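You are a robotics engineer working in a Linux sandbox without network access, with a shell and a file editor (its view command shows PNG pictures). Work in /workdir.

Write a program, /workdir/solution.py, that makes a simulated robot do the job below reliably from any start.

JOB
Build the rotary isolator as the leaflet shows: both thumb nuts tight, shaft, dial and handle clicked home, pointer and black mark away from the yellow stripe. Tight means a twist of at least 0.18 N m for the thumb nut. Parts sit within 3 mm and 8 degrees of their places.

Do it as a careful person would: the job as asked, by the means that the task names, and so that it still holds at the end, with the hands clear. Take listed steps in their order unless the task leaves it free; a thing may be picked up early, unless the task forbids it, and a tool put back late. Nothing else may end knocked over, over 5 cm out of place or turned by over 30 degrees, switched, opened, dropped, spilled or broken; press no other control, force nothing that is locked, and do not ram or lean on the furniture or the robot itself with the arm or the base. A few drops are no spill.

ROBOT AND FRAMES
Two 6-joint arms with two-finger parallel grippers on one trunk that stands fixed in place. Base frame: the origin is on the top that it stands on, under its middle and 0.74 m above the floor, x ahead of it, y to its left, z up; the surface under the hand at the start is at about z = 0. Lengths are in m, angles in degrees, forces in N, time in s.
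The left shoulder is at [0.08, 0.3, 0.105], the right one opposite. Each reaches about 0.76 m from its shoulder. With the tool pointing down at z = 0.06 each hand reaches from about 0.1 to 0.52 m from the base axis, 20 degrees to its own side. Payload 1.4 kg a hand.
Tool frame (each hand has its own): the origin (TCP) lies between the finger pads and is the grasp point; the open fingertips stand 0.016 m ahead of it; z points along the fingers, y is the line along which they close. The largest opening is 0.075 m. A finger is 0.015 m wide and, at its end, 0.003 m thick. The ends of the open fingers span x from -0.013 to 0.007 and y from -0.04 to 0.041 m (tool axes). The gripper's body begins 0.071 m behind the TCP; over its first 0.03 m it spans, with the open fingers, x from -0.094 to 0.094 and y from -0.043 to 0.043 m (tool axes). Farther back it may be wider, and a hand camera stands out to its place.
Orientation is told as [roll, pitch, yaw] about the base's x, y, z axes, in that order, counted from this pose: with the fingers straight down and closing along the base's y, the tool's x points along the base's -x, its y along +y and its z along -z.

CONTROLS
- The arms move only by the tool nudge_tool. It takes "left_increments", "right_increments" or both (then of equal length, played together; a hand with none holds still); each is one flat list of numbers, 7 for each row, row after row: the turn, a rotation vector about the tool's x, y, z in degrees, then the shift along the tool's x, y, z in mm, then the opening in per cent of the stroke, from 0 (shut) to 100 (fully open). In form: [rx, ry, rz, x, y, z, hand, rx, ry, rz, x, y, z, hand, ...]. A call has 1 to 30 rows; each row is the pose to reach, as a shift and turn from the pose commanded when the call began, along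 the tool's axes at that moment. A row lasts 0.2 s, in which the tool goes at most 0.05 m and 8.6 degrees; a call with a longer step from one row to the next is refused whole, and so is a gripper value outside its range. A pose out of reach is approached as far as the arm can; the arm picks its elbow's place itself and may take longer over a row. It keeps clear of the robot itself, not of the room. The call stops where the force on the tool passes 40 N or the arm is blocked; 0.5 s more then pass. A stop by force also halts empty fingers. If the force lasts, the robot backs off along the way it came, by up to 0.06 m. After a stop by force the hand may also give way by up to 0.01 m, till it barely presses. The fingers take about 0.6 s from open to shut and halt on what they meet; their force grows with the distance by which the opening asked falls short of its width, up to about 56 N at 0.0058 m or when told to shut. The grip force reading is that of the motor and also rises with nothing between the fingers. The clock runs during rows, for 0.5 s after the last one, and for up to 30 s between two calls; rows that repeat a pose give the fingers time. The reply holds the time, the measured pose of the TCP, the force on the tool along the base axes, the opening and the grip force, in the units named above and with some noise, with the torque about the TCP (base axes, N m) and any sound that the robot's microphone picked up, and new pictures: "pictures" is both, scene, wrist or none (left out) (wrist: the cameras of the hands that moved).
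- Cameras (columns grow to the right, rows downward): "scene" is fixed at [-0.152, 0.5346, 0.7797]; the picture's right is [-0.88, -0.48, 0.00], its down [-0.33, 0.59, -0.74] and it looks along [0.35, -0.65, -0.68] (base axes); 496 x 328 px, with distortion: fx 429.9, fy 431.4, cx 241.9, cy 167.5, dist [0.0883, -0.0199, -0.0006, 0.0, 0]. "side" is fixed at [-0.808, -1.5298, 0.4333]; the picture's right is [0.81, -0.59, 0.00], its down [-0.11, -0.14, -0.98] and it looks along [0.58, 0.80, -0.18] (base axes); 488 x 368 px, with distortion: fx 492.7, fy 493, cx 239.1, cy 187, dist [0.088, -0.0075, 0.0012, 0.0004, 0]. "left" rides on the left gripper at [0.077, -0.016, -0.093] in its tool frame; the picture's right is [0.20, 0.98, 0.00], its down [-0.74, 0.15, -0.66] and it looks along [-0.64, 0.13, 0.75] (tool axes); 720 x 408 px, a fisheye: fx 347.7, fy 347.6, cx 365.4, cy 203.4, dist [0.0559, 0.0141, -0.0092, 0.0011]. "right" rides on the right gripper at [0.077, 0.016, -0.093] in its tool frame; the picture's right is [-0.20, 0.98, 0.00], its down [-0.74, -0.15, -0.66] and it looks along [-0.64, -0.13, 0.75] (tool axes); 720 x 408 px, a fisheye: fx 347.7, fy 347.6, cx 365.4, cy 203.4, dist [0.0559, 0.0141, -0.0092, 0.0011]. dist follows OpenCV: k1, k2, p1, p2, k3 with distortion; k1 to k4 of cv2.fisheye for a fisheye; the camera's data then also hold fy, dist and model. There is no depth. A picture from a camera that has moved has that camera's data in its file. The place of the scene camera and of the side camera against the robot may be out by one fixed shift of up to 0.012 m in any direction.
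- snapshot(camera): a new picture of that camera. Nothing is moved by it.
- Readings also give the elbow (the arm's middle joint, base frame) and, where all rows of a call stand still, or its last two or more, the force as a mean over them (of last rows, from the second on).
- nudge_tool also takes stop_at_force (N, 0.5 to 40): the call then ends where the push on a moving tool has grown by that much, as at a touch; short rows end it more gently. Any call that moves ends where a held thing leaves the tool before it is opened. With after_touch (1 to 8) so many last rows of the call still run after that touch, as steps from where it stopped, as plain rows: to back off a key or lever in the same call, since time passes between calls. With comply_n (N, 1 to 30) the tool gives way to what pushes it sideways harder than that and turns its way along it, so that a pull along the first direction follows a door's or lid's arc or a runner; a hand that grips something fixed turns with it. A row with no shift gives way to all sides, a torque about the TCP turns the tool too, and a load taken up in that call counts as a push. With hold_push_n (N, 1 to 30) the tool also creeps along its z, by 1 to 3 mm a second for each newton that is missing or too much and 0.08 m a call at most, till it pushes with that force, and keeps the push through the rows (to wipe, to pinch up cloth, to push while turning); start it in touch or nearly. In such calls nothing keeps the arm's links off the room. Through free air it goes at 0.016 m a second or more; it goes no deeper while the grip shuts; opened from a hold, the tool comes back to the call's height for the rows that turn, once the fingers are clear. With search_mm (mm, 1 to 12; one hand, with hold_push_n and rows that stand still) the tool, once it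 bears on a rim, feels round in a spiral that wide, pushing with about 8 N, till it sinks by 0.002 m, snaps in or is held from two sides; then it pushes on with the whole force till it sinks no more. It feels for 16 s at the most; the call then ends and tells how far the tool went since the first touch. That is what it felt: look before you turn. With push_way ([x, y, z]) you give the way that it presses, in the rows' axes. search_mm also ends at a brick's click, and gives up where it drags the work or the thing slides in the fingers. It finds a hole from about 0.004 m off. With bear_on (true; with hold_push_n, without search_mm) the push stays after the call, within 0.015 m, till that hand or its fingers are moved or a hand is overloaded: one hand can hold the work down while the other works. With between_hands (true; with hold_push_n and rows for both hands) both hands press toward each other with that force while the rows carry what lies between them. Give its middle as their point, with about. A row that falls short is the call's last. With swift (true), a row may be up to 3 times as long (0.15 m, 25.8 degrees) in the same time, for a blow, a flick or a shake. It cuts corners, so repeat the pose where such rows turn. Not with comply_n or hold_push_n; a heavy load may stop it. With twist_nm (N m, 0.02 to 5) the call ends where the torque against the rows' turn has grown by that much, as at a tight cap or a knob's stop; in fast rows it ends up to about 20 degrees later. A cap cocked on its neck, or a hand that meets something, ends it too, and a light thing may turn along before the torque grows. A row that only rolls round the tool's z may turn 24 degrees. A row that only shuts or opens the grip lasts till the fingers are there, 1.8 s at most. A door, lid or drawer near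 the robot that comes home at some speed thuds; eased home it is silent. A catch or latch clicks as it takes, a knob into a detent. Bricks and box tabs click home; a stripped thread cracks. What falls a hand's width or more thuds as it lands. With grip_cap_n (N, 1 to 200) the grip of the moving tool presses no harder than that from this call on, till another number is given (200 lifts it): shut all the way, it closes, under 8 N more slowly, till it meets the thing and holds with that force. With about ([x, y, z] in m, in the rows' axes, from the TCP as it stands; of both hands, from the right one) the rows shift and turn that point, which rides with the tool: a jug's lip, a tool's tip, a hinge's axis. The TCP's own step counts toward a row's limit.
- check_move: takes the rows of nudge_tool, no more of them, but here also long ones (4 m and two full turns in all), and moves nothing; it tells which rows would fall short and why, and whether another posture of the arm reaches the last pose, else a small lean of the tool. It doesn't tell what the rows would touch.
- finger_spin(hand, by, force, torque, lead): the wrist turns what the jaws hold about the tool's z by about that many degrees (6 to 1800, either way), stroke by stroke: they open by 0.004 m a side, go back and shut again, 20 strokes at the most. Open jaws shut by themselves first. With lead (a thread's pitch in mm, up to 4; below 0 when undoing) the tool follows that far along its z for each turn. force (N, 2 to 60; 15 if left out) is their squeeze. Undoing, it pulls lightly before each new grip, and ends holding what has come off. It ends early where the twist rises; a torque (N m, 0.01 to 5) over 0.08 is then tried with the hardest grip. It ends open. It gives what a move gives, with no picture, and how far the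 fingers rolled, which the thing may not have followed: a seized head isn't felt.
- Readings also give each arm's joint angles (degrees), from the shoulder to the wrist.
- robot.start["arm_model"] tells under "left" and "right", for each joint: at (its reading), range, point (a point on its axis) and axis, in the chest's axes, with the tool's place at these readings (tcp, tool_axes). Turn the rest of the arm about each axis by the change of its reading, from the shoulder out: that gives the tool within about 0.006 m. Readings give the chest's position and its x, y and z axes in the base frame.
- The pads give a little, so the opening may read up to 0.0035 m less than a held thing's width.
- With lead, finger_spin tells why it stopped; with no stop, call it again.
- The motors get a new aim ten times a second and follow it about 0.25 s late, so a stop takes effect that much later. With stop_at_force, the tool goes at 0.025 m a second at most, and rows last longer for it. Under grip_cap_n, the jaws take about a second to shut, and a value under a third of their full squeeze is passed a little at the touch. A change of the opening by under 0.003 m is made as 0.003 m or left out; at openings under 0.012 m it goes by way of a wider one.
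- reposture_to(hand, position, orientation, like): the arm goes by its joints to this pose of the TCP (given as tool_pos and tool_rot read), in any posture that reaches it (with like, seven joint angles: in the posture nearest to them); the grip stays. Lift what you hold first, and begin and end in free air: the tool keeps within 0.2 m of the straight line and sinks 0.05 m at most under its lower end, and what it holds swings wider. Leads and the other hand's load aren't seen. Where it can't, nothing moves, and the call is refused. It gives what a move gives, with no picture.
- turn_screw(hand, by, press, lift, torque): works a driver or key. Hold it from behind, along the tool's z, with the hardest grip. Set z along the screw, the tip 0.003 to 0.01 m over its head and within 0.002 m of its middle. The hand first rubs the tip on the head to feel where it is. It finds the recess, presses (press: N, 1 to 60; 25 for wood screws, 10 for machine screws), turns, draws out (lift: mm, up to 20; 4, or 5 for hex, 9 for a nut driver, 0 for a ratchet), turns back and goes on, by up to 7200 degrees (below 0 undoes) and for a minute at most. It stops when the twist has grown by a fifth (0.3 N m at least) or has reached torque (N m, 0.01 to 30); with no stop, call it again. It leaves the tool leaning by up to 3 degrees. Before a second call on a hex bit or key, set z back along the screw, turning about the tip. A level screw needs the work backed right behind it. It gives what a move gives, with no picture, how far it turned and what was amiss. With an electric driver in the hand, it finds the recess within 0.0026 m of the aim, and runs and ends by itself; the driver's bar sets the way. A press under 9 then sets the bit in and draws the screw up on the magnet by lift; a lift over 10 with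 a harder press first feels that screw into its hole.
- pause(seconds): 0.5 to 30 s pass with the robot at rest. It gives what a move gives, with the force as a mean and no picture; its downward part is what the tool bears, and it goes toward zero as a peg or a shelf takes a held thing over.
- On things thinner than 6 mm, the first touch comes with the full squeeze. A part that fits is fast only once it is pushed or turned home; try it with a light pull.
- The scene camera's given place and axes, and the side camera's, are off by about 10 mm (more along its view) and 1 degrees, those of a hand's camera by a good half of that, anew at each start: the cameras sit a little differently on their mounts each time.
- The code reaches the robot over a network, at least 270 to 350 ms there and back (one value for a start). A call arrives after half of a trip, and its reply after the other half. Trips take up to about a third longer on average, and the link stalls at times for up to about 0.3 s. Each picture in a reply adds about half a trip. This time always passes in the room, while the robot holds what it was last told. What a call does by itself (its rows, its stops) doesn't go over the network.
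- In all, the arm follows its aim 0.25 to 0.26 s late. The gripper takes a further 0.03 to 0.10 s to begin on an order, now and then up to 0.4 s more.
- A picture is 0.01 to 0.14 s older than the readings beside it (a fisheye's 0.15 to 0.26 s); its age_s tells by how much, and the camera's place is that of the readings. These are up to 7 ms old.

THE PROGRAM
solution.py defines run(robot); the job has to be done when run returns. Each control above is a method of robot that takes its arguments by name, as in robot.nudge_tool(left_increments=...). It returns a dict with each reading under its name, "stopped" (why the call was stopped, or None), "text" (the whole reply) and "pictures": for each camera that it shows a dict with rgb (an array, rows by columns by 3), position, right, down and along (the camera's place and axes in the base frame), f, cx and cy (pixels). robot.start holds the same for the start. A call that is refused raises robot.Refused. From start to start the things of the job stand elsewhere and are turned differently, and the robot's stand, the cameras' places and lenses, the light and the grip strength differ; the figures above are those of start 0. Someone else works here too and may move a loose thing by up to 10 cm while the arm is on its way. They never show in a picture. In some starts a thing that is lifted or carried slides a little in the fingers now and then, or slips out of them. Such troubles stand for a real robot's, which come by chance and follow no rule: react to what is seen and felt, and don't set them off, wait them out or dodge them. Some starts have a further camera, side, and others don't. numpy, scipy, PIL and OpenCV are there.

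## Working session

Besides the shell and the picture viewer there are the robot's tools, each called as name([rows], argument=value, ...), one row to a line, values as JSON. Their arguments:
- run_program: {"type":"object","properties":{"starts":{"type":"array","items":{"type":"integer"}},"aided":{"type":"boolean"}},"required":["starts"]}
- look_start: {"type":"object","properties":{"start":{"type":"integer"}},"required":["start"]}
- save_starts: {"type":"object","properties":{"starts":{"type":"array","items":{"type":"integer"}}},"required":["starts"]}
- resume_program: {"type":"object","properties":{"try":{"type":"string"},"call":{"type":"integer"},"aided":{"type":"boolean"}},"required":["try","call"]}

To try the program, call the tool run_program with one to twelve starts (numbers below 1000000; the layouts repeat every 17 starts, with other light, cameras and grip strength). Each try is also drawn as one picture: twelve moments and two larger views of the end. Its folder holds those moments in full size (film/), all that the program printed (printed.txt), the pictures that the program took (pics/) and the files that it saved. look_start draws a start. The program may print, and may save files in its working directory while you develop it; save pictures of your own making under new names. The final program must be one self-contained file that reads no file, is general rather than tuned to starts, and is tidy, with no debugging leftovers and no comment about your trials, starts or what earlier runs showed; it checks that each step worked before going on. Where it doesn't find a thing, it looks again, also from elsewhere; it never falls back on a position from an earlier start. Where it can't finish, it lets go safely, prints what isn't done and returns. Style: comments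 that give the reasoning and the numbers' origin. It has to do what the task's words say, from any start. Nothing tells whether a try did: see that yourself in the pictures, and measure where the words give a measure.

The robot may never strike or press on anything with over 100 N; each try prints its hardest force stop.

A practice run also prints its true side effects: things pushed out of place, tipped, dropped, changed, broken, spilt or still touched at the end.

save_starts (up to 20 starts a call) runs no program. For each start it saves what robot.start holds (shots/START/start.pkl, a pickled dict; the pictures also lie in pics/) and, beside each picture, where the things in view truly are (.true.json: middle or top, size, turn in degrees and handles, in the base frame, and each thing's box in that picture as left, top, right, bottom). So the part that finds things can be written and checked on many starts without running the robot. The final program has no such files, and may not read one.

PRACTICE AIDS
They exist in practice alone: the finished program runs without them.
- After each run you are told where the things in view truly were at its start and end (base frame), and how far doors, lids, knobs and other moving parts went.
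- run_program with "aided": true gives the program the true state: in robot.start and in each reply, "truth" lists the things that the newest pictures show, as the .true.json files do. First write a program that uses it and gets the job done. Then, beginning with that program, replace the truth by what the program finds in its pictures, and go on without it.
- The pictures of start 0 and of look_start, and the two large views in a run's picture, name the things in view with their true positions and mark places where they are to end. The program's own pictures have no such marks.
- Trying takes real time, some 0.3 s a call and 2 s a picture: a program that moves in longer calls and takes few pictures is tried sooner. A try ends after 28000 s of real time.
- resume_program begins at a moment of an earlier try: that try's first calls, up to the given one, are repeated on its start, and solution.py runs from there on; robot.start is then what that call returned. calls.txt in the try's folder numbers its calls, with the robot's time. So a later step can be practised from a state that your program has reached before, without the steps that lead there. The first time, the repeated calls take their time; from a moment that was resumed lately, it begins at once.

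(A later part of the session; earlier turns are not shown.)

```bash
cd /workdir/dev; cat src/e_world.py
```

```text
# --------------------------------------------------------------------------- what is where

class Belief:
    """A Kalman filter over the arms' errors and the things' poses.  The values stay with their
    owners; a pose is corrected by a twist in its own frame."""

    def __init__(self):
        self.covariance, self.slots = np.zeros((0, 0)), {}

    def add(self, owner, name, spread):
        size = len(self.covariance)
        self.slots[owner, name] = np.arange(size, size + len(spread))
        self.covariance = np.pad(self.covariance, (0, len(spread)))
        self.loosen(owner, name, np.diag(spread ** 2))

    def loosen(self, owner, name, more, keep=1.0):
        """Keep this share of what ties a value down, and add to its uncertainty."""
        slots = self.slots[owner, name]
        self.covariance[slots] *= keep
        self.covariance[:, slots] *= keep
        self.covariance[np.ix_(slots, slots)] += more

    def turn(self, owner, name, by):
        """Tell a pose's uncertainty anew after its frame has been turned."""
        slots, change = self.slots[owner, name], adjoint(invert(by))
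        self.covariance[slots] = change @ self.covariance[slots]
        self.covariance[:, slots] = self.covariance[:, slots] @ change.T

    def rates(self, parts):
        """A measurement's dependence on all values, from its dependence on some."""
        out = np.zeros((6, len(self.covariance)))
        for key, block in parts.items():
            out[:, self.slots[key]] = block
        return out

    def spread_of(self, rates):
        return rates @ self.covariance @ rates.T

    def surprise(self, rates, offset, noise):
        return offset @ np.linalg.solve(self.spread_of(rates) + noise, offset)

    def correct(self, rates, offset, noise):
        gain = np.linalg.solve(self.spread_of(rates) + noise, rates @ self.covariance).T
        self.covariance -= gain @ rates @ self.covariance
        self.covariance = (self.covariance + self.covariance.T) / 2
        change = gain @ offset
        for (owner, name), slots in self.slots.items():
            value = getattr(owner, name)
            if value is not None:
                setattr(owner, name, value + change[slots] if value.ndim == 1 else value @ twist(change[slots]))


class Thing:
    """A part or an obstacle.  Its pose counts from its parent: the table (None), the arm that
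    holds it, or the base that it is built onto.  A thing not found has no pose."""

    def __init__(self, kind, shape, at=None):
        self.kind, self.shape, self.pose = kind, shape, at
        self.parent, self.seen, self.misses, self.tried, self.sought = None, 0, 0, [], False
        self.last = np.zeros(3)                 # where it was before it went missing
        self.taken_from = None                  # its pose when it was last picked up
        self.grade = 1.0                        # of the last fit that was believed

    @property
    def world(self):
        if self.parent is None:
            return self.pose
        return (self.parent.tool if isinstance(self.parent, Arm) else self.parent.world) @ self.pose

    @property
    def middle(self):
        return place(self.world, self.shape.middle[None])[0]


def upright_spread(at, mm, degrees):
    """Covariance of a pose whose spreads are told along the world's axes."""
    axes = np.kron(np.eye(2), at[:3, :3].T)
    return axes @ np.diag(spreads(mm, degrees) ** 2) @ axes.T


def match(sight, expected, covariance, start=None):
    """Fit a shape whose pose is only roughly known.  Its outline is first slid over the picture,
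    at each size and turn that the covariance allows and that would move it by some pixels."""
    start = expected if start is None else start
    points, pixels, _ = sight.outline(start)
    root = np.linalg.cholesky(covariance)
    moves = np.stack([sight.rates(start, points, pixels, way) @ root for way in np.eye(2)])
    drift = moves.mean(1, keepdims=True)
    _, warps, ways = np.linalg.svd((moves - drift).reshape(-1, 6) / len(pixels) ** 0.5, full_matrices=False)
    counts = np.minimum(warps[:3] // 1.2, (4, 2, 1))
    reach = 3 + 3 * norm(drift).max()
    tries = []
    for amounts in itertools.product(*(np.arange(-n, n + 1) * 2.4 / (n + 0.5) for n in counts)):
        view = start @ twist(root @ (np.array(amounts) @ ways[:3]))
        was, now = (place(v, sight.shape.points[sight.edges]).mean(0) for v in (start, view))
        tries.append(sight.slide(pose(at=was * norm(now) / norm(was) - now) @ view, reach))
    tries.sort(key=lambda t: -t[0])
    return max((Fit(sight, view, expected, 2 * covariance) for _, view in tries[:2]), key=lambda f: f.merit)


PARTS = ["base", "shaft", "brown deck", "black deck", "grey deck", "end plate", "dial", "handle",
         "cam", "cam", "cam", "bridge", "bridge", "bridge", "nut", "nut"]
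# By how much a part may be turned about its upright axis and still be the same.
PERIOD = {"shaft": np.pi, "cam": np.pi, "bridge": np.pi, "end plate": np.pi, "nut": np.pi / 6}
# Turns that leave a part's outline the same, so that only its marks tell them apart.
LIKE_TURNS = {"base": 2, "brown deck": 2, "black deck": 2, "grey deck": 2, "handle": 2, "dial": 4}
# What a search goes by: a part's main paint, the height of that paint and its narrow width.
PAINT = {"base": ("blue", 6, 90), "shaft": ("white", 5, 20), "brown deck": ("brown", 10, 56),
         "black deck": ("black", 10, 56), "grey deck": ("grey", 10, 56), "end plate": ("white", 6, 56),
         "dial": ("orange", 24, 56), "handle": ("red", 15, 38), "cam": ("white", 8, 19),
         "bridge": ("copper", 6, 10), "nut": ("black", 9, 26)}
GOOD_FIT = 0.55                                 # true fits have a merit of 0.6 to 0.95

CELL = 3.0                                      # the chart of the table
CHART = np.stack(np.meshgrid(np.arange(-200, 800, CELL), np.arange(-850, 700, CELL), [0.0]), -1)[:, :, 0]
FINGER_OUTLINE_OPENING = 70.0


class World:
    """What the hand cameras have found out about the things, the table and the arms."""

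    def __init__(self, robot):
        self.arms = [Arm(robot, "right"), Arm(robot, "left")]
        self.things = [Thing(kind, SHAPES[kind]) for kind in PARTS]
        self.base, self.leaflet = self.things[0], None
        self.belief, self.glimpses, self.fences = Belief(), [], np.zeros((0, 3))
        self.table = np.zeros(CHART.shape[:2], bool)
        for arm in self.arms:
            # Readings are 2 to 6 degrees and some millimetres off, the camera 6 mm and half a degree.
            self.belief.add(arm, "errors", np.r_[[2.5 * DEG] * 6, 0.004, 0.004, 0.012, 0.012, spreads(8, 1.2)])
            self.belief.add(arm, "mount", spreads((4.5, 4.5, 7), 0.45))
            self.belief.add(arm, "rest", spreads(*self.REST))
        for thing in self.things:
            self.belief.add(thing, "pose", spreads(1, 1))

    REST = (1.1, 0.32)                          # mm and degrees that the error model leaves over

    def put(self, thing, parent, at, mm, degrees):
        """Give a thing a new parent and pose, known this well along the parent's axes."""
        thing.parent, thing.pose, thing.misses = parent, at, 0
        self.belief.loosen(thing, "pose", upright_spread(at, mm, degrees), keep=0)

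    def found(self):
        return [t for t in self.things if t.pose is not None and not (t.parent is self.base and self.base.pose is None)]

    def missing(self):
        return [t for t in self.things if t.pose is None]

    # ---- following known things

    def expect(self, arm, thing):
        """A thing's pose in the arm's camera, and how that depends on the filter's values."""
        in_hand = thing.pose if thing.parent is arm else invert(arm.tool) @ thing.world
        view = invert(arm.mount) @ in_hand
        parts = {(thing, "pose"): np.eye(6), (arm, "mount"): -adjoint(invert(view))}
        if thing.parent is not arm:
            parts[arm, "rest"] = -adjoint(invert(in_hand))
            parts[arm, "errors"] = parts[arm, "rest"] @ arm.sensitivity()
        if thing.parent is self.base:
            parts[self.base, "pose"] = adjoint(invert(thing.pose))
        return view, self.belief.rates(parts)

    def cover(self, arm, but=None, grow=0.4):
        """A test of which points of the camera's frame the fingers or other things hide."""
        camera = arm.tool @ arm.mount
        others = [(t.shape, invert(t.world) @ camera) for t in self.found() if t is not but] + [(FIXTURES, camera)]
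        if self.leaflet is not None:
            others.append((LEAFLET, invert(self.leaflet) @ camera))

        def hidden(points):
            out = fingers_hide(arm.mount[:3, 3], place(arm.mount, points), arm.opening, 1.0)
            rays = points / norm(points)[:, None]
            for shape, into in others:
                middle = (shape.middle - into[:3, 3]) @ into[:3, :3]
                near = np.flatnonzero(~out & (middle @ middle - (rays @ middle) ** 2 < (shape.radius + 2) ** 2))
                if len(near):
                    # Ending the sight lines short keeps things that only touch from hiding each other.
                    ends = points[near] - 4 * grow * rays[near]
                    out[near] = shape.hides(into[:3, 3], place(into, ends), grow)
            return out
        return hidden

    def take_in(self, arm, data):
        """Use a new picture: let the arm's leftover error fade with the way moved, learn the
        camera's mount from the fingers, and correct every known thing in view."""
        picture = Picture(data)
        kept = np.exp(-norm(arm.q - arm.q_looked) / 0.8) * 0.99
        bent = GIVE * max(norm(arm.force - arm.force_looked) - 5, 0)
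        arm.rest, arm.q_looked, arm.force_looked = twist(untwist(arm.rest) * kept), arm.q, arm.force
        self.belief.loosen(arm, "rest", np.diag(spreads(bent, bent / 3) ** 2))
        self.belief.loosen(arm, "rest", np.diag(spreads(*self.REST) ** 2) * (1 - kept ** 2), kept)
        if arm.finger_fits < 2 and arm.opening > FINGER_OUTLINE_OPENING:
            self.find_mount(arm, picture)
        if arm.held is not None:
            self.allow_for_slide(arm, picture)
        self.fits = {}
        for thing in sorted(self.found(), key=lambda t: (t.parent is not arm, -t.shape.radius)):
            if thing.parent is arm or not isinstance(thing.parent, Arm):
                self.follow(arm, picture, thing)
        arm.sure_looks += any(thing is not arm.held for thing in self.fits)
        return picture

    def find_mount(self, arm, picture):
        view = invert(arm.mount)
        rates = self.belief.rates({(arm, "mount"): -adjoint(arm.mount)})
        sight = Sight(picture, FingerOutline(arm.opening), view, lambda p: np.zeros(len(p), bool))
        fit = match(sight, view, self.belief.spread_of(rates))
        self.log("fingers", arm.side, fit)
        if fit.edge_merit > 0.5:
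            self.belief.correct(rates, fit.offset, fit.noise)
            arm.finger_fits += 1

    def measure(self, arm, picture, thing):
        """Fit a thing about where the picture should show it.  Returns the fit and whether a bad
        one would tell that the thing is gone; no fit if too little of the thing is in view."""
        view, rates = self.expect(arm, thing)
        middle = place(view, thing.shape.middle[None])[0]
        if norm(middle) > 520 or middle[2] < 0:
            return None, False
        sight = Sight(picture, thing.shape, view, self.cover(arm, thing))
        if len(sight.edges) < 25 or sight.share < (0.2 if thing.parent or thing is self.base else 0.55):
            return None, False
        doubt = self.belief.spread_of(rates) + np.diag(spreads(0.2, 0.3) ** 2)
        return match(sight, view, doubt), sight.share > 0.6 and np.trace(doubt[:3, :3]) < 12 ** 2

    def follow(self, arm, picture, thing):
        fit, telling = self.measure(arm, picture, thing)
        if fit is None:
            return
        turn = self.better_turn(thing, fit)
        if turn:
            thing.pose = thing.pose @ shift(yaw=turn)
            self.belief.turn(thing, "pose", shift(yaw=turn))
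        view, rates = self.expect(arm, thing)
        if turn:
            fit = Fit(fit.sight, fit.view @ shift(yaw=turn), view, 2 * self.belief.spread_of(rates))
        surprise = self.belief.surprise(rates, fit.offset, fit.noise) if fit.merit else np.inf
        self.log(thing.kind, arm.side, fit, surprise, fit.sight.share if fit.merit else 0)
        # Parts in the fingers or on the base lie in shadow, where edges and marks are fainter.
        good = fit.grade > GOOD_FIT and fit.edge_merit > 0.4 if thing.parent else fit.merit > GOOD_FIT + 0.06 and fit.edge_merit > 0.45
        if good and surprise < 45:
            self.belief.correct(rates, fit.offset, fit.noise)
            self.fits[thing], thing.misses, thing.grade = fit, 0, fit.grade
            thing.seen += 1
        elif telling or thing is arm.held:
            thing.misses += 1

    def allow_for_slide(self, arm, picture):
        """A held part that fits worse than before may have slid down between the pads and
        swivelled.  If it fits clearly better so, it is expected there from now on."""
        thing, was, misses = arm.held, arm.held.pose, arm.held.misses

        def state(bonus=0.0):
            fit = self.measure(arm, picture, thing)[0]
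            return bonus + (fit.grade if fit else 0), thing.pose, self.belief.covariance.copy()

        states = [state(bonus=0.05)]
        if states[0][0] < max(thing.grade - 0.04, GOOD_FIT + 0.07):
            for slide in np.arange(0, min(thing.shape.top, 45), 9):
                self.put(thing, arm, pose(at=-slide * arm.tool[2, :3] * [1, 0, 1]) @ was, (3, 0.5, 3.5), (1.5, 8, 3))
                states.append(state())
            self.log("slides", None, None, [s[0] for s in states])
        (_, thing.pose, self.belief.covariance), thing.misses = max(states, key=lambda s: s[0]), misses

    @staticmethod
    def better_turn(thing, fit):
        """The turn of a loose part, if any, at which its marks fit clearly better."""
        count = LIKE_TURNS.get(thing.kind, 1)
        if thing.parent is not None or count == 1 or fit.edge_merit < 0.45:
            return 0
        merits = []
        for k in range(count):
            view = fit.view @ shift(yaw=k * 2 * np.pi / count)
            sight = Sight(fit.sight.picture, thing.shape, view, fit.sight.hidden)
            edges, _, marks = sight.merits(view, np.zeros((1, 2), int))
            merits.append(edges[0] + marks[0] if sight.shows_marks else np.nan)
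        if np.isnan(merits[0]) or np.nanmax(merits) < merits[0] + 0.2:
            return 0
        return np.nanargmax(merits) * 2 * np.pi / count

    def refind(self, arm, picture, thing, mm, degrees):
        """Try a thing that a picture did not confirm once more, as if it had shifted this far."""
        if thing not in self.fits:
            before = self.belief.covariance.copy()
            self.belief.loosen(thing, "pose", np.diag(spreads(mm, degrees) ** 2))
            self.follow(arm, picture, thing)
            if thing not in self.fits:
                self.belief.covariance = before
        return thing in self.fits

    # ---- finding things

    def charted(self, arm, camera, z=0.0):
        """Pixels of the chart's cells at this height, and which of them the camera has in view."""
        points = place(invert(camera), CHART + [0, 0, z])
        pixels, reach = arm.lens.project(points), norm(points)
        return pixels, arm.lens.shows(pixels) & (reach < 650) & (camera[2, 3] > 0.42 * reach)

    def finger_mask(self, arm):
        mask = np.zeros(arm.lens.size[::-1], np.uint8)
        for corners, side in itertools.product(FINGER.corner_sets, (1, -1)):
            points = place(invert(arm.mount), (corners + [0, arm.opening / 2, 0]) * [1, side, 1])
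            cv2.fillConvexPoly(mask, cv2.convexHull(arm.lens.project(points).astype(np.int32)), 1)
        return cv2.dilate(mask, np.ones((13, 13)))

    def leads(self, arm, picture, kind):
        """Places on the table where a patch of the kind's paint lies, ringed by bare table."""
        paint, height, width = PAINT[kind]
        pixels, shown = self.charted(arm, arm.tool @ arm.mount, height)
        shown &= sample(self.finger_mask(arm), pixels, cv2.INTER_NEAREST) == 0
        likeness = picture.likeness(paint)
        if kind == "base":
            likeness = np.maximum(likeness, 0.6 * picture.likeness("black"))
        patch = cv2.GaussianBlur(sample(likeness.astype(np.float32), pixels) * shown, (0, 0), 0.33 * width / CELL)
        bare = np.where(shown, sample(picture.table.astype(np.float32), pixels), np.float32(0.5))
        size = np.ptp(SHAPES[kind].corners[:, :2], axis=0).max() / CELL
        ring = cv2.GaussianBlur(bare, (0, 0), size)
        merit = patch * np.minimum(ring / 0.55, 1) ** 2
        shown &= norm(CHART - (arm.tool @ arm.mount)[:3, 3]) < 520
        rows, columns = np.nonzero((merit == cv2.dilate(merit, np.ones((int(size), int(size))))) & (merit > 0.2) & shown)
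        spots = CHART[rows, columns][np.argsort(-merit[rows, columns])]
        return spots[self.vacant(spots)][:6]

    def vacant(self, spots):
        """Which spots on the table nothing known stands on."""
        known = [(t.shape, t.world) for t in self.found() if not isinstance(t.parent, Arm)] + [(LEAFLET, self.leaflet)]
        return np.all([np.ones(len(spots))] + [shape.distance(place(invert(at), spots + 3 * UP)) > 6
                                               for shape, at in known if at is not None], axis=0)

    @staticmethod
    def credit(fit):
        """How likely a fit is a part, above 1 for a true one.  Bare table has to show round its
        outline, as it doesn't round a piece of another part or a drawing on the leaflet."""
        if fit.edge_merit < 0.5 or fit.body_merit < 0.42:
            return 0.0
        picture, back = fit.sight.picture, invert(fit.view)
        _, pixels, normals = fit.sight.outline(fit.view)
        beside = np.vstack([pixels + 3.5 * normals, pixels - 3.5 * normals])
        beside = beside[~fit.sight.shape.hides(back[:3, 3], place(back, 2000 * picture.lens.rays(beside)))]
        bare = sample(picture.table.astype(np.float32), beside[None]).mean() if len(beside) else 0.0
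        return fit.merit + 0.5 * min(bare, 0.85) - 0.25 * max(0.9 - fit.sight.share, 0)

    def try_at(self, arm, picture, thing, spot):
        """Best fit of a thing standing about at the spot, at any turn; returns fit and pose."""
        into, hidden = invert(arm.tool @ arm.mount), self.cover(arm, thing)
        period, step = PERIOD.get(thing.kind, 2 * np.pi), 12 * DEG if thing.shape.radius > 35 else 15 * DEG
        reach = (6 + 0.3 * thing.shape.radius) * arm.lens.focal[0] / norm(place(into, spot[None])[0])
        tries = []
        for yaw in np.arange(0, period - 1e-6, step):
            at = shift(*spot[:2], yaw=yaw)
            sight = Sight(picture, thing.shape, into @ at, hidden, most=200)
            if sight.share > 0.6 and len(sight.edges) > 20:
                tries.append((*sight.slide(into @ at, reach), at))
        results = []
        for merit, view, at in sorted(tries, key=lambda t: -t[0])[:3]:
            if merit > 0.3:
                foot = (invert(into) @ view)[:3, 3]
                at[:2, 3] = (foot - (foot - invert(into)[:3, 3]) * foot[2] / (foot[2] - invert(into)[2, 3]))[:2]
                self.put(thing, None, at, (4, 4, 0.15), (0.1, 0.1, 7))
                view, rates = self.expect(arm, thing)
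                sight = Sight(picture, thing.shape, view, hidden)
                if len(sight.edges) > 20:
                    # The lead came from this very picture, so only size and tilt are in doubt.
                    sure = self.belief.spread_of(rates)
                    across = np.c_[np.cross(view[:3, :3].T @ view[:3, 3] / norm(view[:3, 3]), np.eye(3)), np.zeros((3, 3))]
                    sure -= sure @ across.T @ np.linalg.solve(across @ sure @ across.T + 16 * np.eye(3), across @ sure)
                    results.append((match(sight, view, sure), at))
        thing.pose = None
        return max(results, key=lambda r: r[0].merit, default=(None, None))

    def search(self, arm, picture):
        """Look in a picture for the things that are missing.  Where several kinds would fit one
        spot, the likeliest takes it."""
        finds = []
        for kind, thing in {t.kind: t for t in self.missing()}.items():
            for spot in self.leads(arm, picture, kind):
                fit, at = self.try_at(arm, picture, thing, spot)
                if fit is not None:
                    # What is built onto the base hides some of it.
                    allowance = 0.15 * any(t.parent is thing for t in self.things)
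                    finds.append((self.credit(fit) + allowance, kind, fit, at))
                    self.log("new " + kind, arm.side, fit, finds[-1][0], spot=spot)
        for credit, kind, fit, at in sorted(finds, key=lambda find: -find[0]):
            thing = next((t for t in self.missing() if t.kind == kind), None)
            if credit > 1 and thing is not None and self.vacant(at[None, :3, 3])[0]:
                self.put(thing, None, at, (60, 60, 0.15), (0.1, 0.1, 30))
                view, rates = self.expect(arm, thing)
                self.belief.correct(rates, untwist(invert(view) @ fit.expected @ twist(fit.offset)), fit.noise)
                self.fits[thing], thing.seen, thing.sought = fit, 1, False
                if norm(thing.pose[:3, 3] - thing.last) > 15:
                    thing.tried = []

    def glimpse(self, arm, picture, anew=True):
        """Chart a picture's bare table; while the calibration is young, all earlier ones anew."""
        clear = self.finger_mask(arm) == 0
        self.glimpses.append((arm, arm.q, (clear * (1 + picture.table)).astype(np.uint8)))
        if anew:
            self.table, self.viewed = np.zeros((2,) + CHART.shape[:2], bool)
        for arm, q, mask in self.glimpses[0 if anew else -1:]:
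            pixels, shown = self.charted(arm, arm.tool_at(q) @ invert(arm.rest) @ arm.mount)
            state = sample(mask, pixels, cv2.INTER_NEAREST) * shown
            self.viewed |= state > 0
            self.table |= cv2.morphologyEx((state == 2).astype(np.uint8), cv2.MORPH_OPEN, np.ones((9, 9))) > 0
        # The table is convex.  Beyond its edges walls and cupboards may rise, so the edges are
        # fences, except those behind the robot.  The arms have room where they stand, seen or not.
        stands = [oval(width, sides=8) + at[:2] for a in self.arms for at, width in ((a.shoulder, 300), (a.home_tool[:3, 3], 120))]
        hull = ConvexHull(np.vstack([CHART[self.table][:, :2]] + stands))
        self.fences = hull.equations[hull.equations[:, 0] > -0.35]
        self.on_table = (CHART[::2, ::2, :2] @ hull.equations[:, :2].T + hull.equations[:, 2]).max(2) < -15

    def find_leaflet(self):
        """The leaflet is a 420 mm front edge with bare table before it and none behind."""
        covered = (self.viewed & ~self.table)[::2, ::2] & self.on_table
        chart = covered.astype(np.float32) - self.table[::2, ::2]
        x, y = np.meshgrid(*[np.arange(-45, 46) * 2 * CELL] * 2)
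        best = (0.0,)
        for yaw in np.arange(-180, 180, 2) * DEG:
            u, v = x * np.cos(yaw) + y * np.sin(yaw), y * np.cos(yaw) - x * np.sin(yaw)
            behind = (np.abs(u) < 210) & (v > 0) & (v < 70)
            before = (np.abs(u) < 250) & (v < 0) & (v > -40)
            beside = (np.abs(u) > 210) & (np.abs(u) < 260) & (v > 0) & (v < 25)
            template = (behind / behind.sum() - (before | beside) / (before | beside).sum()).astype(np.float32)
            merit = cv2.filter2D(chart, -1, template, borderType=cv2.BORDER_CONSTANT)
            row, column = np.unravel_index(merit.argmax(), merit.shape)
            best = max(best, (merit[row, column], *CHART[2 * row, 2 * column, :2], yaw))
        self.log("leaflet", None, None, best)
        if best[0] > 1.1:                       # 2 is a perfect match, and 1 one side of it
            self.leaflet = shift(best[1], best[2], yaw=best[3])

    def log(self, *a, **k):
        pass
```

```bash
cd /workdir/dev; cat src/d_picture.py src/j_run.py
```

```text
# --------------------------------------------------------------------------- pictures

class Lens:
    """OpenCV's fisheye model of a hand camera."""

    def __init__(self, data):
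        self.focal, self.centre = np.array([data["f"], data["fy"]]), np.array([data["cx"], data["cy"]])
        self.k, self.size = np.array(data["dist"]), np.array(data["rgb"].shape[1::-1])

    def stretch(self, angle):
        a2, k = angle * angle, self.k
        return 1 + a2 * (k[0] + a2 * (k[1] + a2 * (k[2] + a2 * k[3])))

    def project(self, points):
        radius = np.hypot(points[..., 0], points[..., 1]) + 1e-9
        angle = np.minimum(np.arctan2(radius, points[..., 2]), 1.5)
        return points[..., :2] * (angle * self.stretch(angle) / radius)[..., None] * self.focal + self.centre

    def rays(self, pixels):
        flat = (np.asarray(pixels, float) - self.centre) / self.focal
        angle = radius = norm(flat) + 1e-9
        for _ in range(6):
            angle = radius / self.stretch(angle)
        return np.concatenate([flat * (np.sin(angle) / radius)[..., None], np.cos(angle)[..., None]], -1)

    def shows(self, pixels, border=3):
        return ((pixels > border) & (pixels < self.size - 1 - border)).all(-1)


# A colour is the logarithms of red/green, blue/green and brightness, less those of the table
# nearby, which takes out light and colour cast.  Listed are middle and spread of each paint.
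COLOURS = {
    "white": ((0.20, 0.15, 0.15), (0.14, 0.14, 0.35)), "grey": ((0.17, 0.18, -0.15), (0.14, 0.14, 0.35)),
    "black": ((0.17, 0.16, -1.00), (0.16, 0.16, 0.45)), "ink": ((0.30, 0.10, -0.70), (0.25, 0.25, 0.80)),
    "brown": ((0.60, -0.10, -0.60), (0.22, 0.22, 0.50)), "red": ((1.15, 0.15, -0.55), (0.50, 0.20, 0.55)),
    "orange": ((0.75, -0.75, -0.30), (0.28, 0.45, 0.55)), "copper": ((0.75, -0.60, -0.40), (0.35, 0.45, 0.70)),
    "blue": ((-0.10, 0.40, -0.25), (0.18, 0.18, 0.45)), "yellow": ((0.35, -0.80, -0.20), (0.20, 0.40, 0.50)),
    "rivet": ((0.25, 0.10, 0.10), (0.20, 0.20, 0.60)), "brass": ((0.40, -0.50, -0.50), (0.30, 0.40, 0.80)),
}
PAD = 100                                       # pixels round the maps, for shifted look-ups
EDGE_WAYS = 8


def sample(image, pixels, how=cv2.INTER_LINEAR):
    pixels = pixels.astype(np.float32)
    return cv2.remap(image, pixels[..., 0], pixels[..., 1], how, borderMode=cv2.BORDER_REPLICATE)


class Picture:
    """A hand camera's picture with maps of its colours and of its edges by direction."""

    def __init__(self, data):
        self.lens, self.rgb = Lens(data), data["rgb"].astype(np.float32)
        smooth = cv2.GaussianBlur(self.rgb, (0, 0), 0.8)
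        logs = np.log(smooth + 12)
        tint, light = logs[..., ::2] - logs[..., 1:2], logs.mean(2)
        # Under any cast the table has some 20 % more green than it has red and blue.
        green = (tint.sum(2) < -0.2) & (np.abs(tint[..., 0] - tint[..., 1]) < 0.45) & (light > 4.3)
        tint -= np.median(tint[green], axis=0) if green.sum() > 500 else -0.2
        self.table = (norm(tint) < 0.11) & (light > 3.9)
        weight = cv2.resize(self.table.astype(np.float32), None, fx=0.125, fy=0.125, interpolation=cv2.INTER_AREA)
        lit = cv2.resize(light * self.table, weight.shape[::-1], interpolation=cv2.INTER_AREA)
        usual = lit.sum() / (weight.sum() + 1e-6)
        nearby = (cv2.GaussianBlur(lit, (0, 0), 4) + 0.02 * usual) / (cv2.GaussianBlur(weight, (0, 0), 4) + 0.02)
        self.colours = np.dstack([tint, light - cv2.resize(nearby, light.shape[::-1])])
        gx, gy = cv2.Sobel(smooth, -1, 1, 0) / 8, cv2.Sobel(smooth, -1, 0, 1) / 8
        xx, xy, yy = (gx * gx).sum(2), (gx * gy).sum(2), (gy * gy).sum(2)
        self.layers = {}
        ways = np.arange(EDGE_WAYS) * np.pi / EDGE_WAYS
        across = [np.sqrt(np.maximum(c * c * xx + 2 * c * s * xy + s * s * yy, 0))
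                  for c, s in zip(np.cos(ways).tolist(), np.sin(ways).tolist())]
        for k in range(EDGE_WAYS):
            sharp = cv2.dilate(np.maximum(across[k] - across[k - EDGE_WAYS // 2], 0), np.ones((2, 2)))
            self.layers[k] = np.pad(sharp / (sharp + 5), PAD, constant_values=0.2)

    def likeness(self, colour):
        """How well each pixel matches a paint, 0 to 1."""
        if colour not in self.layers:
            middle, spread = np.float32(COLOURS[colour])
            off = (((self.colours - middle) / spread) ** 2).sum(2)
            self.layers[colour] = np.pad(~self.table / (1 + (off / 3) ** 2), PAD, constant_values=0.3)
        return self.layers[colour][PAD:-PAD, PAD:-PAD]

    def look_up(self, keys, pixels, shifts):
        """Mean of the named maps at the pixels, for each shift of them all."""
        width = self.rgb.shape[1] + 2 * PAD
        cells, moves = (pixels.round().astype(int) + PAD) @ [1, width], shifts @ [1, width]
        total = np.zeros(len(shifts))
        for key in np.unique(keys).tolist():
            if key not in self.layers:
                self.likeness(key)
            total += self.layers[key].ravel()[cells[keys == key, None] + moves].sum(0)
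        return total / max(len(keys), 1)

    def edges_near(self, pixels, normals, reach):
        """Offset along each normal to the likeliest edge within reach, and its contrast."""
        steps = np.arange(-reach - 1.5, reach + 1.51, 0.5)
        line = pixels[:, None] + steps[:, None] * normals[:, None]
        beside = normals[:, None, ::-1] * [-1, 1]
        profile = sum(sample(self.rgb, line + a * beside, cv2.INTER_CUBIC) for a in (-1.5, -0.5, 0.5, 1.5)) / 4
        slope = norm(profile[:, 3:] + profile[:, 2:-1] - profile[:, 1:-2] - profile[:, :-3]) / 2
        steps = (steps[3:] + steps[:-3]) / 2
        peak = (slope[:, 1:-1] >= slope[:, 2:]) & (slope[:, 1:-1] > slope[:, :-2])
        merit = peak * np.sqrt(slope[:, 1:-1]) * np.exp(-0.5 * (steps[1:-1] / (0.6 * reach)) ** 2)
        best, row = merit.argmax(1) + 1, np.arange(len(pixels))
        a, b, c = slope[row, best - 1], slope[row, best], slope[row, best + 1]
        found = merit.max(1) > 0
        return found * (steps[best] + 0.25 * (a - c) / np.minimum(a - 2 * b + c, -1e-6)), found * b


class Sight:
    """What a picture should show of a shape that stands at `view` in the camera's frame.
    `hidden` tells which points of that frame other things cover."""

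    def __init__(self, picture, shape, view, hidden, most=500):
        self.picture, self.shape, self.view, self.hidden = picture, shape, view, hidden
        eye = invert(view)[:3, 3]
        edges, skin = shape.edges_seen_from(eye), shape.skin_seen_from(eye)
        skin = skin[shape.skin_colours[skin] != "steel"]        # steel mirrors what is round it
        edges = edges[::len(edges) // most + 1]
        skin = skin[shape.marked[skin] | (np.arange(len(skin)) % (2 * len(skin) // most + 1) == 0)]
        points = place(view, np.vstack([shape.points[edges], shape.skin[skin]]))
        clear = picture.lens.shows(picture.lens.project(points))
        clear[clear] = ~hidden(points[clear])
        self.edges, self.skin = edges[clear[:len(edges)]], skin[clear[len(edges):]]
        self.share, self.shows_marks = len(self.edges) / max(len(edges), 1), shape.marked[self.skin].sum() > 3

    def outline(self, view):
        """Edge points in the camera's frame, their pixels and the edges' normals there."""
        points = place(view, self.shape.points[self.edges])
        pixels = self.picture.lens.project(points)
        way = self.picture.lens.project(points + 0.1 * self.shape.ways[self.edges] @ view[:3, :3].T) - pixels
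        return points, pixels, way[:, ::-1] * [1, -1] / (norm(way)[:, None] + 1e-9)

    def merits(self, view, shifts):
        """Agreement of edges, of the body's colour and of the marks, for each shift in pixels."""
        picture, shape, limit = self.picture, self.shape, self.picture.lens.size - 1
        _, pixels, normals = self.outline(view)
        ways = (np.arctan2(normals[:, 1], normals[:, 0]) * EDGE_WAYS / np.pi).round().astype(int) % EDGE_WAYS
        edges = picture.look_up(ways, pixels.clip(0, limit), shifts)
        pixels = picture.lens.project(place(view, shape.skin[self.skin])).clip(0, limit)
        colours, marked = shape.skin_colours[self.skin], shape.marked[self.skin]
        body = picture.look_up(colours[~marked], pixels[~marked], shifts) if (~marked).sum() > 3 else edges + 0.1
        marks = picture.look_up(colours[marked], pixels[marked], shifts) if self.shows_marks else 0.8 * body
        return edges, body, marks

    def slide(self, view, reach):
        """The best of the views shifted across the picture by up to `reach` pixels, with its merit."""
        best, reach = np.zeros(2, int), min(int(reach), PAD - 5)
        for span, step in ((reach, 3), (2, 1)) if reach > 6 else ((reach, 1),):
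            line = np.arange(-(span // step), span // step + 1) * step
            shifts = best + np.stack(np.meshgrid(line, line), -1).reshape(-1, 2)
            edges, body, marks = self.merits(view, shifts)
            merit = 0.5 * edges + 0.35 * body + 0.15 * marks
            best = shifts[merit.argmax()]
        middle = self.outline(view)[1].mean(0)
        a, b = self.picture.lens.rays([middle, middle + best])
        moved = pose(at=(b - a) * norm(place(view, self.shape.points[self.edges]).mean(0))) @ view
        return merit.max(), moved

    def rates(self, view, points, pixels, directions):
        """Motion of the pixels along these directions for each part of a twist of the shape."""
        project = self.picture.lens.project
        pull = np.stack([((project(points + 0.01 * a) - pixels) * directions).sum(1) / 0.01 for a in view[:3, :3].T], 1)
        return np.c_[pull, np.cross(self.shape.points[self.edges], pull)]


class Fit:
    """A pose fitted to the edges of a picture, from `start`, drawn toward `expected` as the
    covariance says.  `offset` and `noise` are what the edges alone tell, against `expected`."""

    def __init__(self, sight, start, expected, covariance, reaches=(5, 4, 3, 2, 2)):
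        view, stiffness = start, np.linalg.inv(covariance)
        self.merit = self.grade = self.edge_merit = self.body_merit = self.mark_merit = 0.0
        for turn, reach in enumerate(reaches):
            if turn in (0, 3):
                sight = Sight(sight.picture, sight.shape, view, sight.hidden)
            if len(sight.edges) < 15:
                return
            points, pixels, normals = sight.outline(view)
            off, contrast = sight.picture.edges_near(pixels, normals, reach)
            rates, lone = sight.rates(view, points, pixels, normals), self.lone(pixels, normals)
            trust, scale = lone * contrast ** 2 / (contrast ** 2 + 50), max(0.35, reach / 5)
            offset, step = untwist(invert(expected) @ view), np.zeros(6)
            for _ in range(4):
                weight = trust / (1 + ((off - rates @ step) / scale) ** 2) / (2 * scale) ** 2
                information, pull = (rates.T * weight) @ rates, (rates.T * weight) @ off
                step = np.linalg.solve(information + stiffness, pull - stiffness @ offset)
            view = view @ twist(step)
        loose = np.linalg.inv(information + np.diag(spreads(100, 60) ** -2))
        self.view, self.sight, self.expected = view, sight, expected
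        self.offset = offset + step + loose @ (pull - information @ step)
        # Errors along one edge go together, and the shapes are true to about 0.1 mm.
        ray = view[:3, :3].T @ view[:3, 3]
        self.noise = 3 * loose + np.diag(spreads(0.08, 0.15) ** 2)
        self.noise[:3, :3] += np.outer(ray, ray) * 0.003 ** 2
        self.edge_merit = (trust * np.exp(-(off - rates @ step) ** 2)).sum() / max(lone.sum(), 1)
        _, self.body_merit, self.mark_merit = (m[0] for m in sight.merits(view, np.zeros((1, 2), int)))
        self.merit = 0.5 * self.edge_merit + 0.3 * self.body_merit + 0.2 * self.mark_merit
        self.grade = 0.6 * self.edge_merit + 0.4 * self.body_merit     # for parts in shadow, whose marks fade

    @staticmethod
    def lone(pixels, normals):
        """Edge points with no parallel edge so near that the two would blur into one."""
        a, b = cKDTree(pixels).query_pairs(4.0, output_type="ndarray").T
        apart = np.abs(((pixels[a] - pixels[b]) * normals[a]).sum(1))
        beside = np.abs(((pixels[a] - pixels[b]) * normals[b]).sum(1))
        close = (np.abs((normals[a] * normals[b]).sum(1)) > 0.95) & (np.minimum(apart, beside) > 0.7) & (apart < 2.3)
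        out = np.ones(len(pixels), bool)
        out[a[close]] = out[b[close]] = False
        return out


class FingerOutline:
    """The edges of the open fingers that their own camera sees, as measured in pictures; they
    stand in for a Shape, to find where the camera sits on the hand."""

    LINES = (((5.1, 0, 16), (5.6, 3, 17.2)), ((5.6, 3, 17.2), (5.8, 7.8, -11)), ((5.8, 7.8, -11), (6, 21.8, -45)),
             ((5.1, 0, 16), (6.3, 3.15, -50)), ((5.1, 0, 16), (-6.7, 0.3, 16)),
             ((-6.7, 0.3, 16), (-28.7, 1, -9)), ((-28.7, 1, -9), (-52.3, 2.8, -35)))

    def __init__(self, opening):
        lines = [(np.array(line) + [0, opening / 2 - 0.3, 0]) * [1, s, 1] for line in self.LINES for s in (1, -1)]
        rows = [(p, (b - a) / norm(b - a)) for a, b in lines for p in along(a, b, 2.0)]
        self.points, self.ways = map(np.array, zip(*rows))
        self.skin = np.array([(5.7, s * (opening / 2 + 3.5), z) for z in range(-30, 0, 3) for s in (1, -1)])
        self.skin_colours, self.marked = np.full(len(self.skin), "black"), np.zeros(len(self.skin), bool)

    def edges_seen_from(self, eye):
        return np.arange(len(self.points))

    def skin_seen_from(self, eye):
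        return np.arange(len(self.skin))


# --------------------------------------------------------------------------- the run

class Job(Tightener):
    """Takes the leaflet's steps in order and tries a step anew after a mishap."""

    ATTEMPTS = 12

    def retreat(self, arm):
        """Let go of whatever is fixed, and rise straight till the hand and its load are clear."""
        if arm.held is None and arm.command == 0:
            arm.play(arm.q[None], still=3, opening=arm.opening + 10)
        if arm.held is not None and arm.opening < arm.width - 3:
            self.lose(arm.held)
        tools = pose(at=np.outer(np.arange(0, 140, 10), UP)) @ arm.tool
        gaps = self.things_gap(tools, arm.opening, (), arm.held and (arm.held.shape, arm.held.pose))
        for tool in tools[np.argmax(gaps >= min(8, gaps.max())):0:-1]:
            path = arm.line(tool, 6.0)
            if path is not None and self.room_gap(arm, path, arm.opening).min() > -3:
                arm.play(path, still=1)
                break

    def persist(self, name, action):
        """Do something; after a mishap, get clear and try it anew."""
        for attempt in range(self.ATTEMPTS):
            try:
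                self.log("STEP", None, None, name, attempt)
                for arm in self.arms if attempt else []:
                    self.retreat(arm)
                return action()
            except (Trouble, self.robot.Refused, np.linalg.LinAlgError) as trouble:
                print(f"{name}: {trouble}"[:160])
                self.log("TROUBLE", None, None, str(trouble))
        raise Trouble(f"{self.ATTEMPTS} tries at the {name} failed")

    def carry_out(self, step):
        """Take a step of the leaflet, or what is left of it."""
        self.take_stock()
        if step.thing is None:
            self.fit(self.fitter, step, self.fetch(step))
        self.inspect(self.fitter, step)
        if step.kind == "nut":
            self.tighten(self.fitter, step.thing)

    def wind_up(self):
        """Put down whatever is still held, and take the hands away."""
        for arm in self.arms:
            try:
                self.retreat(arm)
                if arm.held is not None:
                    self.move_over(arm.held, arm, {GRIPS[arm.held.kind][0]: 0.0})
                self.rest(arm)
            except (Trouble, self.robot.Refused) as trouble:
                print(f"The {arm.side} hand is not put away: {trouble}")


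def run(robot):
    job = Job(robot)
    to_do = list(job.steps)
    try:
        job.persist("survey", job.explore)
        while to_do:
            job.persist(to_do[0].kind, lambda: job.carry_out(to_do[0]))
            to_do.pop(0)
    except (Trouble, robot.Refused) as trouble:
        print(f"Stopped, because {trouble}. Not done: {', '.join(step.kind for step in to_do)}.")
    job.wind_up()
    if not to_do:
        print("The isolator is built.")
```

```bash
cd /workdir/dev; cat src/c_arm.py; cat src/a_maths.py | sed -n 1,99p
```

```text
# --------------------------------------------------------------------------- arms

JOINTS = [0, 1, 3, 4, 5, 6]                     # the third of the seven readings is no joint
ROW_MM, ROW_TURN = 36.0, 7.5 * DEG              # a row may take 50 mm and 8.6 degrees
JOINT_MARGIN = 1.5 * DEG
GIVE = 0.3                                      # mm that the links bend for a newton on the tool
STICTION = np.array([0.02, 0.18, 0.09, 0.25, 0.17, 0.28]) * DEG     # how far behind its aim a joint stays


class Arm:
    """One arm: its kinematics, what has been learnt of their errors, and its calls.

    `q` always means joint angles as the motors read them.  The true joints differ from them by
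    offsets and by sag under gravity, and the arm's foot is shifted and tilted: these are its 6, 4
    and 6 `errors`.  `rest` is what that model leaves over near the present posture, and `mount`
    is the true place of the camera on the hand."""

    def __init__(self, robot, side):
        self.robot, self.side = robot, side
        start, model = robot.start, robot.start["arm_model"][side]
        chest = frame(np.array(start["chest axes"]).T, np.array(start["chest position"]) * 1000)
        self.home = np.array(model["at"])[JOINTS] * DEG
        self.low, self.high = (np.array(model["range"])[JOINTS] * DEG + [JOINT_MARGIN, -JOINT_MARGIN]).T
        self.pivots = place(chest, np.array(model["point"])[JOINTS] * 1000)
        self.axes = np.array(model["axis"])[JOINTS] @ chest[:3, :3].T
        self.axes /= norm(self.axes)[:, None]
        self.home_tool = chest @ frame(np.array(model["tool_axes"]).T, np.array(model["tcp"]) * 1000)
        self.shoulder = self.pivots[0] * [1, 1, 0]
        self.errors, self.rest = np.zeros(16), pose()
        self.command, self.held, self.width, self.slack, self.heard = 100.0, None, 0.0, np.zeros(6), ""
        self.grip, self.tries = None, 0         # of the part held, and how often it was tried to fit it
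        self.note(start)
        camera = start["pictures"][side]
        axes = np.c_[camera["right"], camera["down"], camera["along"]]
        self.mount = invert(self.read) @ frame(axes, np.array(camera["position"]) * 1000)
        self.lens, self.finger_fits, self.sure_looks = Lens(camera), 0, 0
        self.q_looked, self.force_looked = self.q, self.force

    # ---- kinematics; all of it takes stacks of postures

    def chain(self, q):
        """Tool pose, joint pivots and joint axes at these angles."""
        angle = np.asarray(q) - self.home
        m = np.broadcast_to(np.eye(4), angle.shape[:-1] + (4, 4))
        pivots, axes = [], []
        for i, (pivot, axis) in enumerate(zip(self.pivots, self.axes)):
            pivots.append(m[..., :3, :3] @ pivot + m[..., :3, 3])
            axes.append(m[..., :3, :3] @ axis)
            k = np.zeros((4, 4))
            k[:3, :3], k[:3, 3] = skew(axis), np.cross(pivot, axis)
            a = angle[..., i, None, None]
            m = m @ (np.eye(4) + np.sin(a) * k + (1 - np.cos(a)) * (k @ k))
        return m @ self.home_tool, np.stack(pivots, -2), np.stack(axes, -2)

    def loads(self, q):
        """Rough gravity torques (N m) on joints 2 to 5, for links of 0.7 to 1.3 kg."""
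        tool, pivots, axes = self.chain(q)
        weights = [((pivots[..., 1, :] + pivots[..., 2, :]) / 2, 0.013, 1),
                   ((pivots[..., 2, :] + pivots[..., 3, :]) / 2, 0.010, 2),
                   (pivots[..., 4, :], 0.007, 3), ((pivots[..., 5, :] + tool[..., :3, 3]) / 2, 0.007, 5)]
        return np.stack([sum(w * (np.cross(UP, c - pivots[..., j, :]) * axes[..., j, :]).sum(-1)
                             for c, w, link in weights if link >= j) for j in range(1, 5)], -1)

    def true_joints(self, q):
        out = q + self.errors[:6]
        out[..., 1:5] += self.errors[6:10] * self.loads(q)
        return out

    @property
    def foot(self):
        return pose(at=self.shoulder) @ twist(self.errors[10:]) @ pose(at=-self.shoulder)

    def tool_at(self, q):
        return self.foot @ self.chain(self.true_joints(q))[0] @ self.rest

    def sensitivity(self):
        """How the true tool pose (a twist in its own frame) depends on `errors`."""
        tool, pivots, axes = self.chain(self.true_joints(self.q))
        rates = np.c_[np.cross(axes, tool[:3, 3] - pivots) @ tool[:3, :3], axes @ tool[:3, :3]].T
        return np.c_[rates, rates[:, 1:5] * self.loads(self.q), adjoint(invert(tool) @ pose(at=self.shoulder))]

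    def descend_on(self, goals, q, rounds, low=-np.inf, high=np.inf, turn_weight=200.0):
        """Damped Newton steps on the plain chain; returns the angles and what is still missing."""
        weight = np.r_[1, 1, 1, [turn_weight] * 3]
        for _ in range(rounds):
            tool, pivots, axes = self.chain(q)
            miss = untwist(goals @ invert(tool))
            miss[..., :3] = goals[..., :3, 3] - tool[..., :3, 3]
            miss *= weight
            if np.abs(miss).max() < 0.02:
                break
            rates = np.concatenate([np.cross(axes, tool[..., None, :3, 3] - pivots), axes], -1) * weight
            pull = (rates @ miss[..., None])[..., 0]
            rates = rates * ~((q <= low) & (pull < 0) | (q >= high) & (pull > 0))[..., None]
            normal = rates @ np.swapaxes(rates, -1, -2) + 10 * np.eye(6)
            step = np.linalg.solve(normal, rates @ miss[..., None])[..., 0]
            q = np.clip(q + step * np.minimum(1, 0.5 / (np.abs(step).max(-1, keepdims=True) + 1e-9)), low, high)
        return q, norm(miss)

    def solve(self, goals, seed=None, turn_weight=200.0):
        """Angles that bring the true tool to the goals, and whether they get there."""
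        goals = invert(self.foot) @ goals @ invert(self.rest)
        if seed is None:
            wrist = place(goals, np.array([[-43.0, 0, -150]]))[..., 0, :] - self.shoulder
            q = np.broadcast_to(self.home, goals.shape[:-2] + (6,)).copy()
            bearing, mirror = np.arctan2(wrist[..., 1], wrist[..., 0]), np.sign(self.axes[0, 2])
            q[..., 0] = mirror * bearing
            q[..., 5] = mirror * wrap(bearing - np.arctan2(-goals[..., 0, 1], goals[..., 1, 1]))
            q = self.descend_on(goals, q, 8)[0]
        else:
            q = np.broadcast_to(seed, goals.shape[:-2] + (6,))
        for rounds in (6, 3):
            off = self.true_joints(q) - q
            q, miss = self.descend_on(goals, np.clip(q, self.low, self.high) + off, rounds,
                                      self.low + off, self.high + off, turn_weight)
            q = q - off
        return q, miss < 0.5

    def approach(self, goals, seed=None):
        """The same, but with a joint at its limit the tool may lean by up to 4 degrees."""
        q, reached = self.solve(goals, seed)
        return (q, reached) if reached.all() else self.solve(goals, q, turn_weight=7.0)

    @property
    def tool(self):
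        return self.tool_at(self.q)

    @property
    def bears(self):
        """Whether the tool rests on something; in free air the force reads up to 3 N."""
        return self.force[2] > 5

    # ---- calls

    def note(self, reply):
        """Take over the readings of a reply."""
        def get(name):
            return np.array(reply[f"{self.side}_{name}"], float)

        turn = Rotation.from_euler("xyz", get("tool_rot"), degrees=True).as_matrix()
        self.read = frame(turn @ FINGERS_DOWN, get("tool_pos") * 1000)
        # The pose is told more finely than the angles, so these are refined to match it.
        self.q = self.descend_on(self.read, get("joint angles")[JOINTS] * DEG, 4)[0]
        self.aim = self.read
        self.opening, self.force = float(get("width")) * 1000, get("contact_force")
        self.reply = reply
        self.heard += " ".join(line for line in reply.get("text", "").splitlines() if "heard" in line)

    def rows(self, poses):
        steps = untwist(invert(self.aim) @ poses)
        for last, turn in zip(steps[:, 3:], steps[1:, 3:]):
            if norm(turn - last) > np.pi:       # go on past half a turn rather than flip over
                turn *= 1 - 2 * np.pi / norm(turn)
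        return np.c_[steps[:, 3:] / DEG, steps[:, :3], np.full(len(steps), self.command)]

    def play(self, path, still=0, picture=False, pressing=False, opening=None, at_row=None, **options):
        """Run through the postures, a row each, then stand for `still` rows.  The fingers go to
        the `opening`, if any, `at_row` or else at the end.  Returns whether all rows ran.  Rows count
        from the pose last commanded, which is taken to be the one measured: that works off
        friction and sag.  Only while `pressing` do the two differ."""
        poses, before = self.chain(np.vstack([path] + [path[-1:]] * still))[0], self.q
        commands = np.full(len(poses), self.command)
        if opening is not None:
            commands[len(path) if at_row is None else at_row:] = min(100.0, 100 * opening / STROKE)
        while len(poses):
            # Rotation vectors stretch as they grow; a new call begins before a step gets too long.
            rows = self.rows(poses[:30])
            far = norm(np.diff(rows[:, :3], axis=0, prepend=0)) > (25 if options.get("swift") else 8.5)
            count = max(1, far.argmax()) if far.any() else len(far)
            rows[:count, 6], self.command = commands[:count], commands[count - 1]
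            now, poses, commands = poses[:count], poses[count:], commands[count:]
            arguments = {f"{self.side}_increments": rows[:count].round(3).ravel().tolist(), **options}
            if picture and not len(poses):
                arguments["pictures"] = "wrist"
            self.note(self.robot.nudge_tool(**arguments))
            if self.reply["stopped"]:
                return False
            if pressing or len(poses):
                self.aim = now[-1]
        moved = np.abs(self.q - before) > 0.04 * DEG
        last = path[-1] - (path[-2] if len(path) > 1 else before)
        self.slack = np.where(moved, np.sign(last) * STICTION, (self.slack + path[-1] - before).clip(-STICTION, STICTION))
        return True

    def eased(self, q):
        """What to ask for so that the joints, with their friction, stop at q."""
        way = q - self.q
        return q + (np.abs(way) > 0.04 * DEG) * (np.sign(way) * STICTION - self.slack)

    def between(self, a, b, pace=1.0):
        """Postures from a (left out) to b, evenly spaced and no more than a row apart."""
        fine = self.chain(np.linspace(a, b, 9))[0]
        steps = untwist(invert(fine[:-1]) @ fine[1:])
        rows = 8 * max(norm(steps[:, :3]).max() / ROW_MM, norm(steps[:, 3:]).max() / ROW_TURN) / pace
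        return np.linspace(a, b, int(rows) + 2)[1:]

    def line(self, goal, step):
        """Postures on the straight way of the true tool to the goal, or None if out of reach."""
        tool = self.tool
        way = untwist(invert(tool) @ goal)
        count = int(max(norm(way[:3]) / step, norm(way[3:]) / ROW_TURN)) + 1
        path, reached = self.approach(tool @ twist(np.linspace(0 * way, way, count + 1)[1:]), self.q)
        return path if reached.all() else None
"""Build the rotary isolator of the leaflet."""
import functools
import itertools

import cv2
import numpy as np
from scipy.spatial import ConvexHull, cKDTree
from scipy.spatial.transform import Rotation

# Lengths are millimetres and angles radians; the robot's units are met only at its calls.
DEG = np.pi / 180
UP = np.array([0.0, 0.0, 1.0])
FINGERS_DOWN = np.diag([-1.0, 1.0, -1.0])       # the tool's axes at roll = pitch = yaw = 0
LOT = 250                                       # poses that are worked on at once


# --------------------------------------------------------------------------- poses (4 x 4)

def pose(turn=(0, 0, 0), at=(0, 0, 0)):
    """Pose from a rotation vector and a place; stacks of either give a stack of poses."""
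    turn, at = np.broadcast_arrays(np.asarray(turn, float), np.asarray(at, float))
    out = np.zeros(turn.shape[:-1] + (4, 4))
    out[..., :3, :3] = Rotation.from_rotvec(turn.reshape(-1, 3).copy()).as_matrix().reshape(turn.shape + (3,))
    out[..., :3, 3], out[..., 3, 3] = at, 1
    return out


def frame(axes, at):
    """Pose from three nearly square axes (columns) and a place."""
    u, _, v = np.linalg.svd(axes)
    out = pose(at=at)
    out[:3, :3] = u @ v
    return out


def shift(x=0.0, y=0.0, z=0.0, yaw=0.0):
    return pose((0, 0, yaw), (x, y, z))


def twist(v):
    """Pose from six numbers: shift, then rotation vector."""
    return pose(v[..., 3:], v[..., :3])


def untwist(m):
    turn = Rotation.from_matrix(m[..., :3, :3].reshape(-1, 3, 3)).as_rotvec()
    return np.concatenate([m[..., :3, 3], turn.reshape(m.shape[:-2] + (3,))], -1)


def invert(m):
    out = np.zeros_like(m)
    out[..., :3, :3] = np.swapaxes(m[..., :3, :3], -1, -2)
    out[..., :3, 3] = -(out[..., :3, :3] @ m[..., :3, 3:])[..., 0]
    out[..., 3, 3] = 1
    return out


def place(m, points):
    """The points carried by a pose, or by each of a stack of poses."""
    return points @ np.swapaxes(m[..., :3, :3], -1, -2) + m[..., None, :3, 3]


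def skew(a):
    return np.array([[0, -a[2], a[1]], [a[2], 0, -a[0]], [-a[1], a[0], 0.0]])


def adjoint(m):
    """Turns a small twist in the frame m into the same motion told in m's parent."""
    r = m[:3, :3]
    return np.block([[r, skew(m[:3, 3]) @ r], [np.zeros((3, 3)), r]])


def norm(v):
    return np.linalg.norm(v, axis=-1)


def yaw_of(m):
    return np.arctan2(m[..., 1, 0], m[..., 0, 0])


def wrap(angle, period=2 * np.pi):
    return (angle + period / 2) % period - period / 2


def rod_distance(points, a, b):
    """Distance of the points from the stretch between a and b; stacks of all three will do."""
    way, points = (b - a)[..., None, :], points - a[..., None, :]
    share = (points * way).sum(-1, keepdims=True) / (way * way).sum(-1, keepdims=True)
    return norm(points - share.clip(0, 1) * way)


def in_lots(function, stack, size=LOT):
    """A function of a long stack, worked out lot by lot to spare memory."""
    return np.concatenate([function(stack[i:i + size]) for i in range(0, len(stack), size)])


def spreads(mm, degrees):
    """Six standard deviations of a pose; each argument is one number or three."""
    return np.r_[np.ones(3) * mm, np.ones(3) * degrees * DEG]
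```

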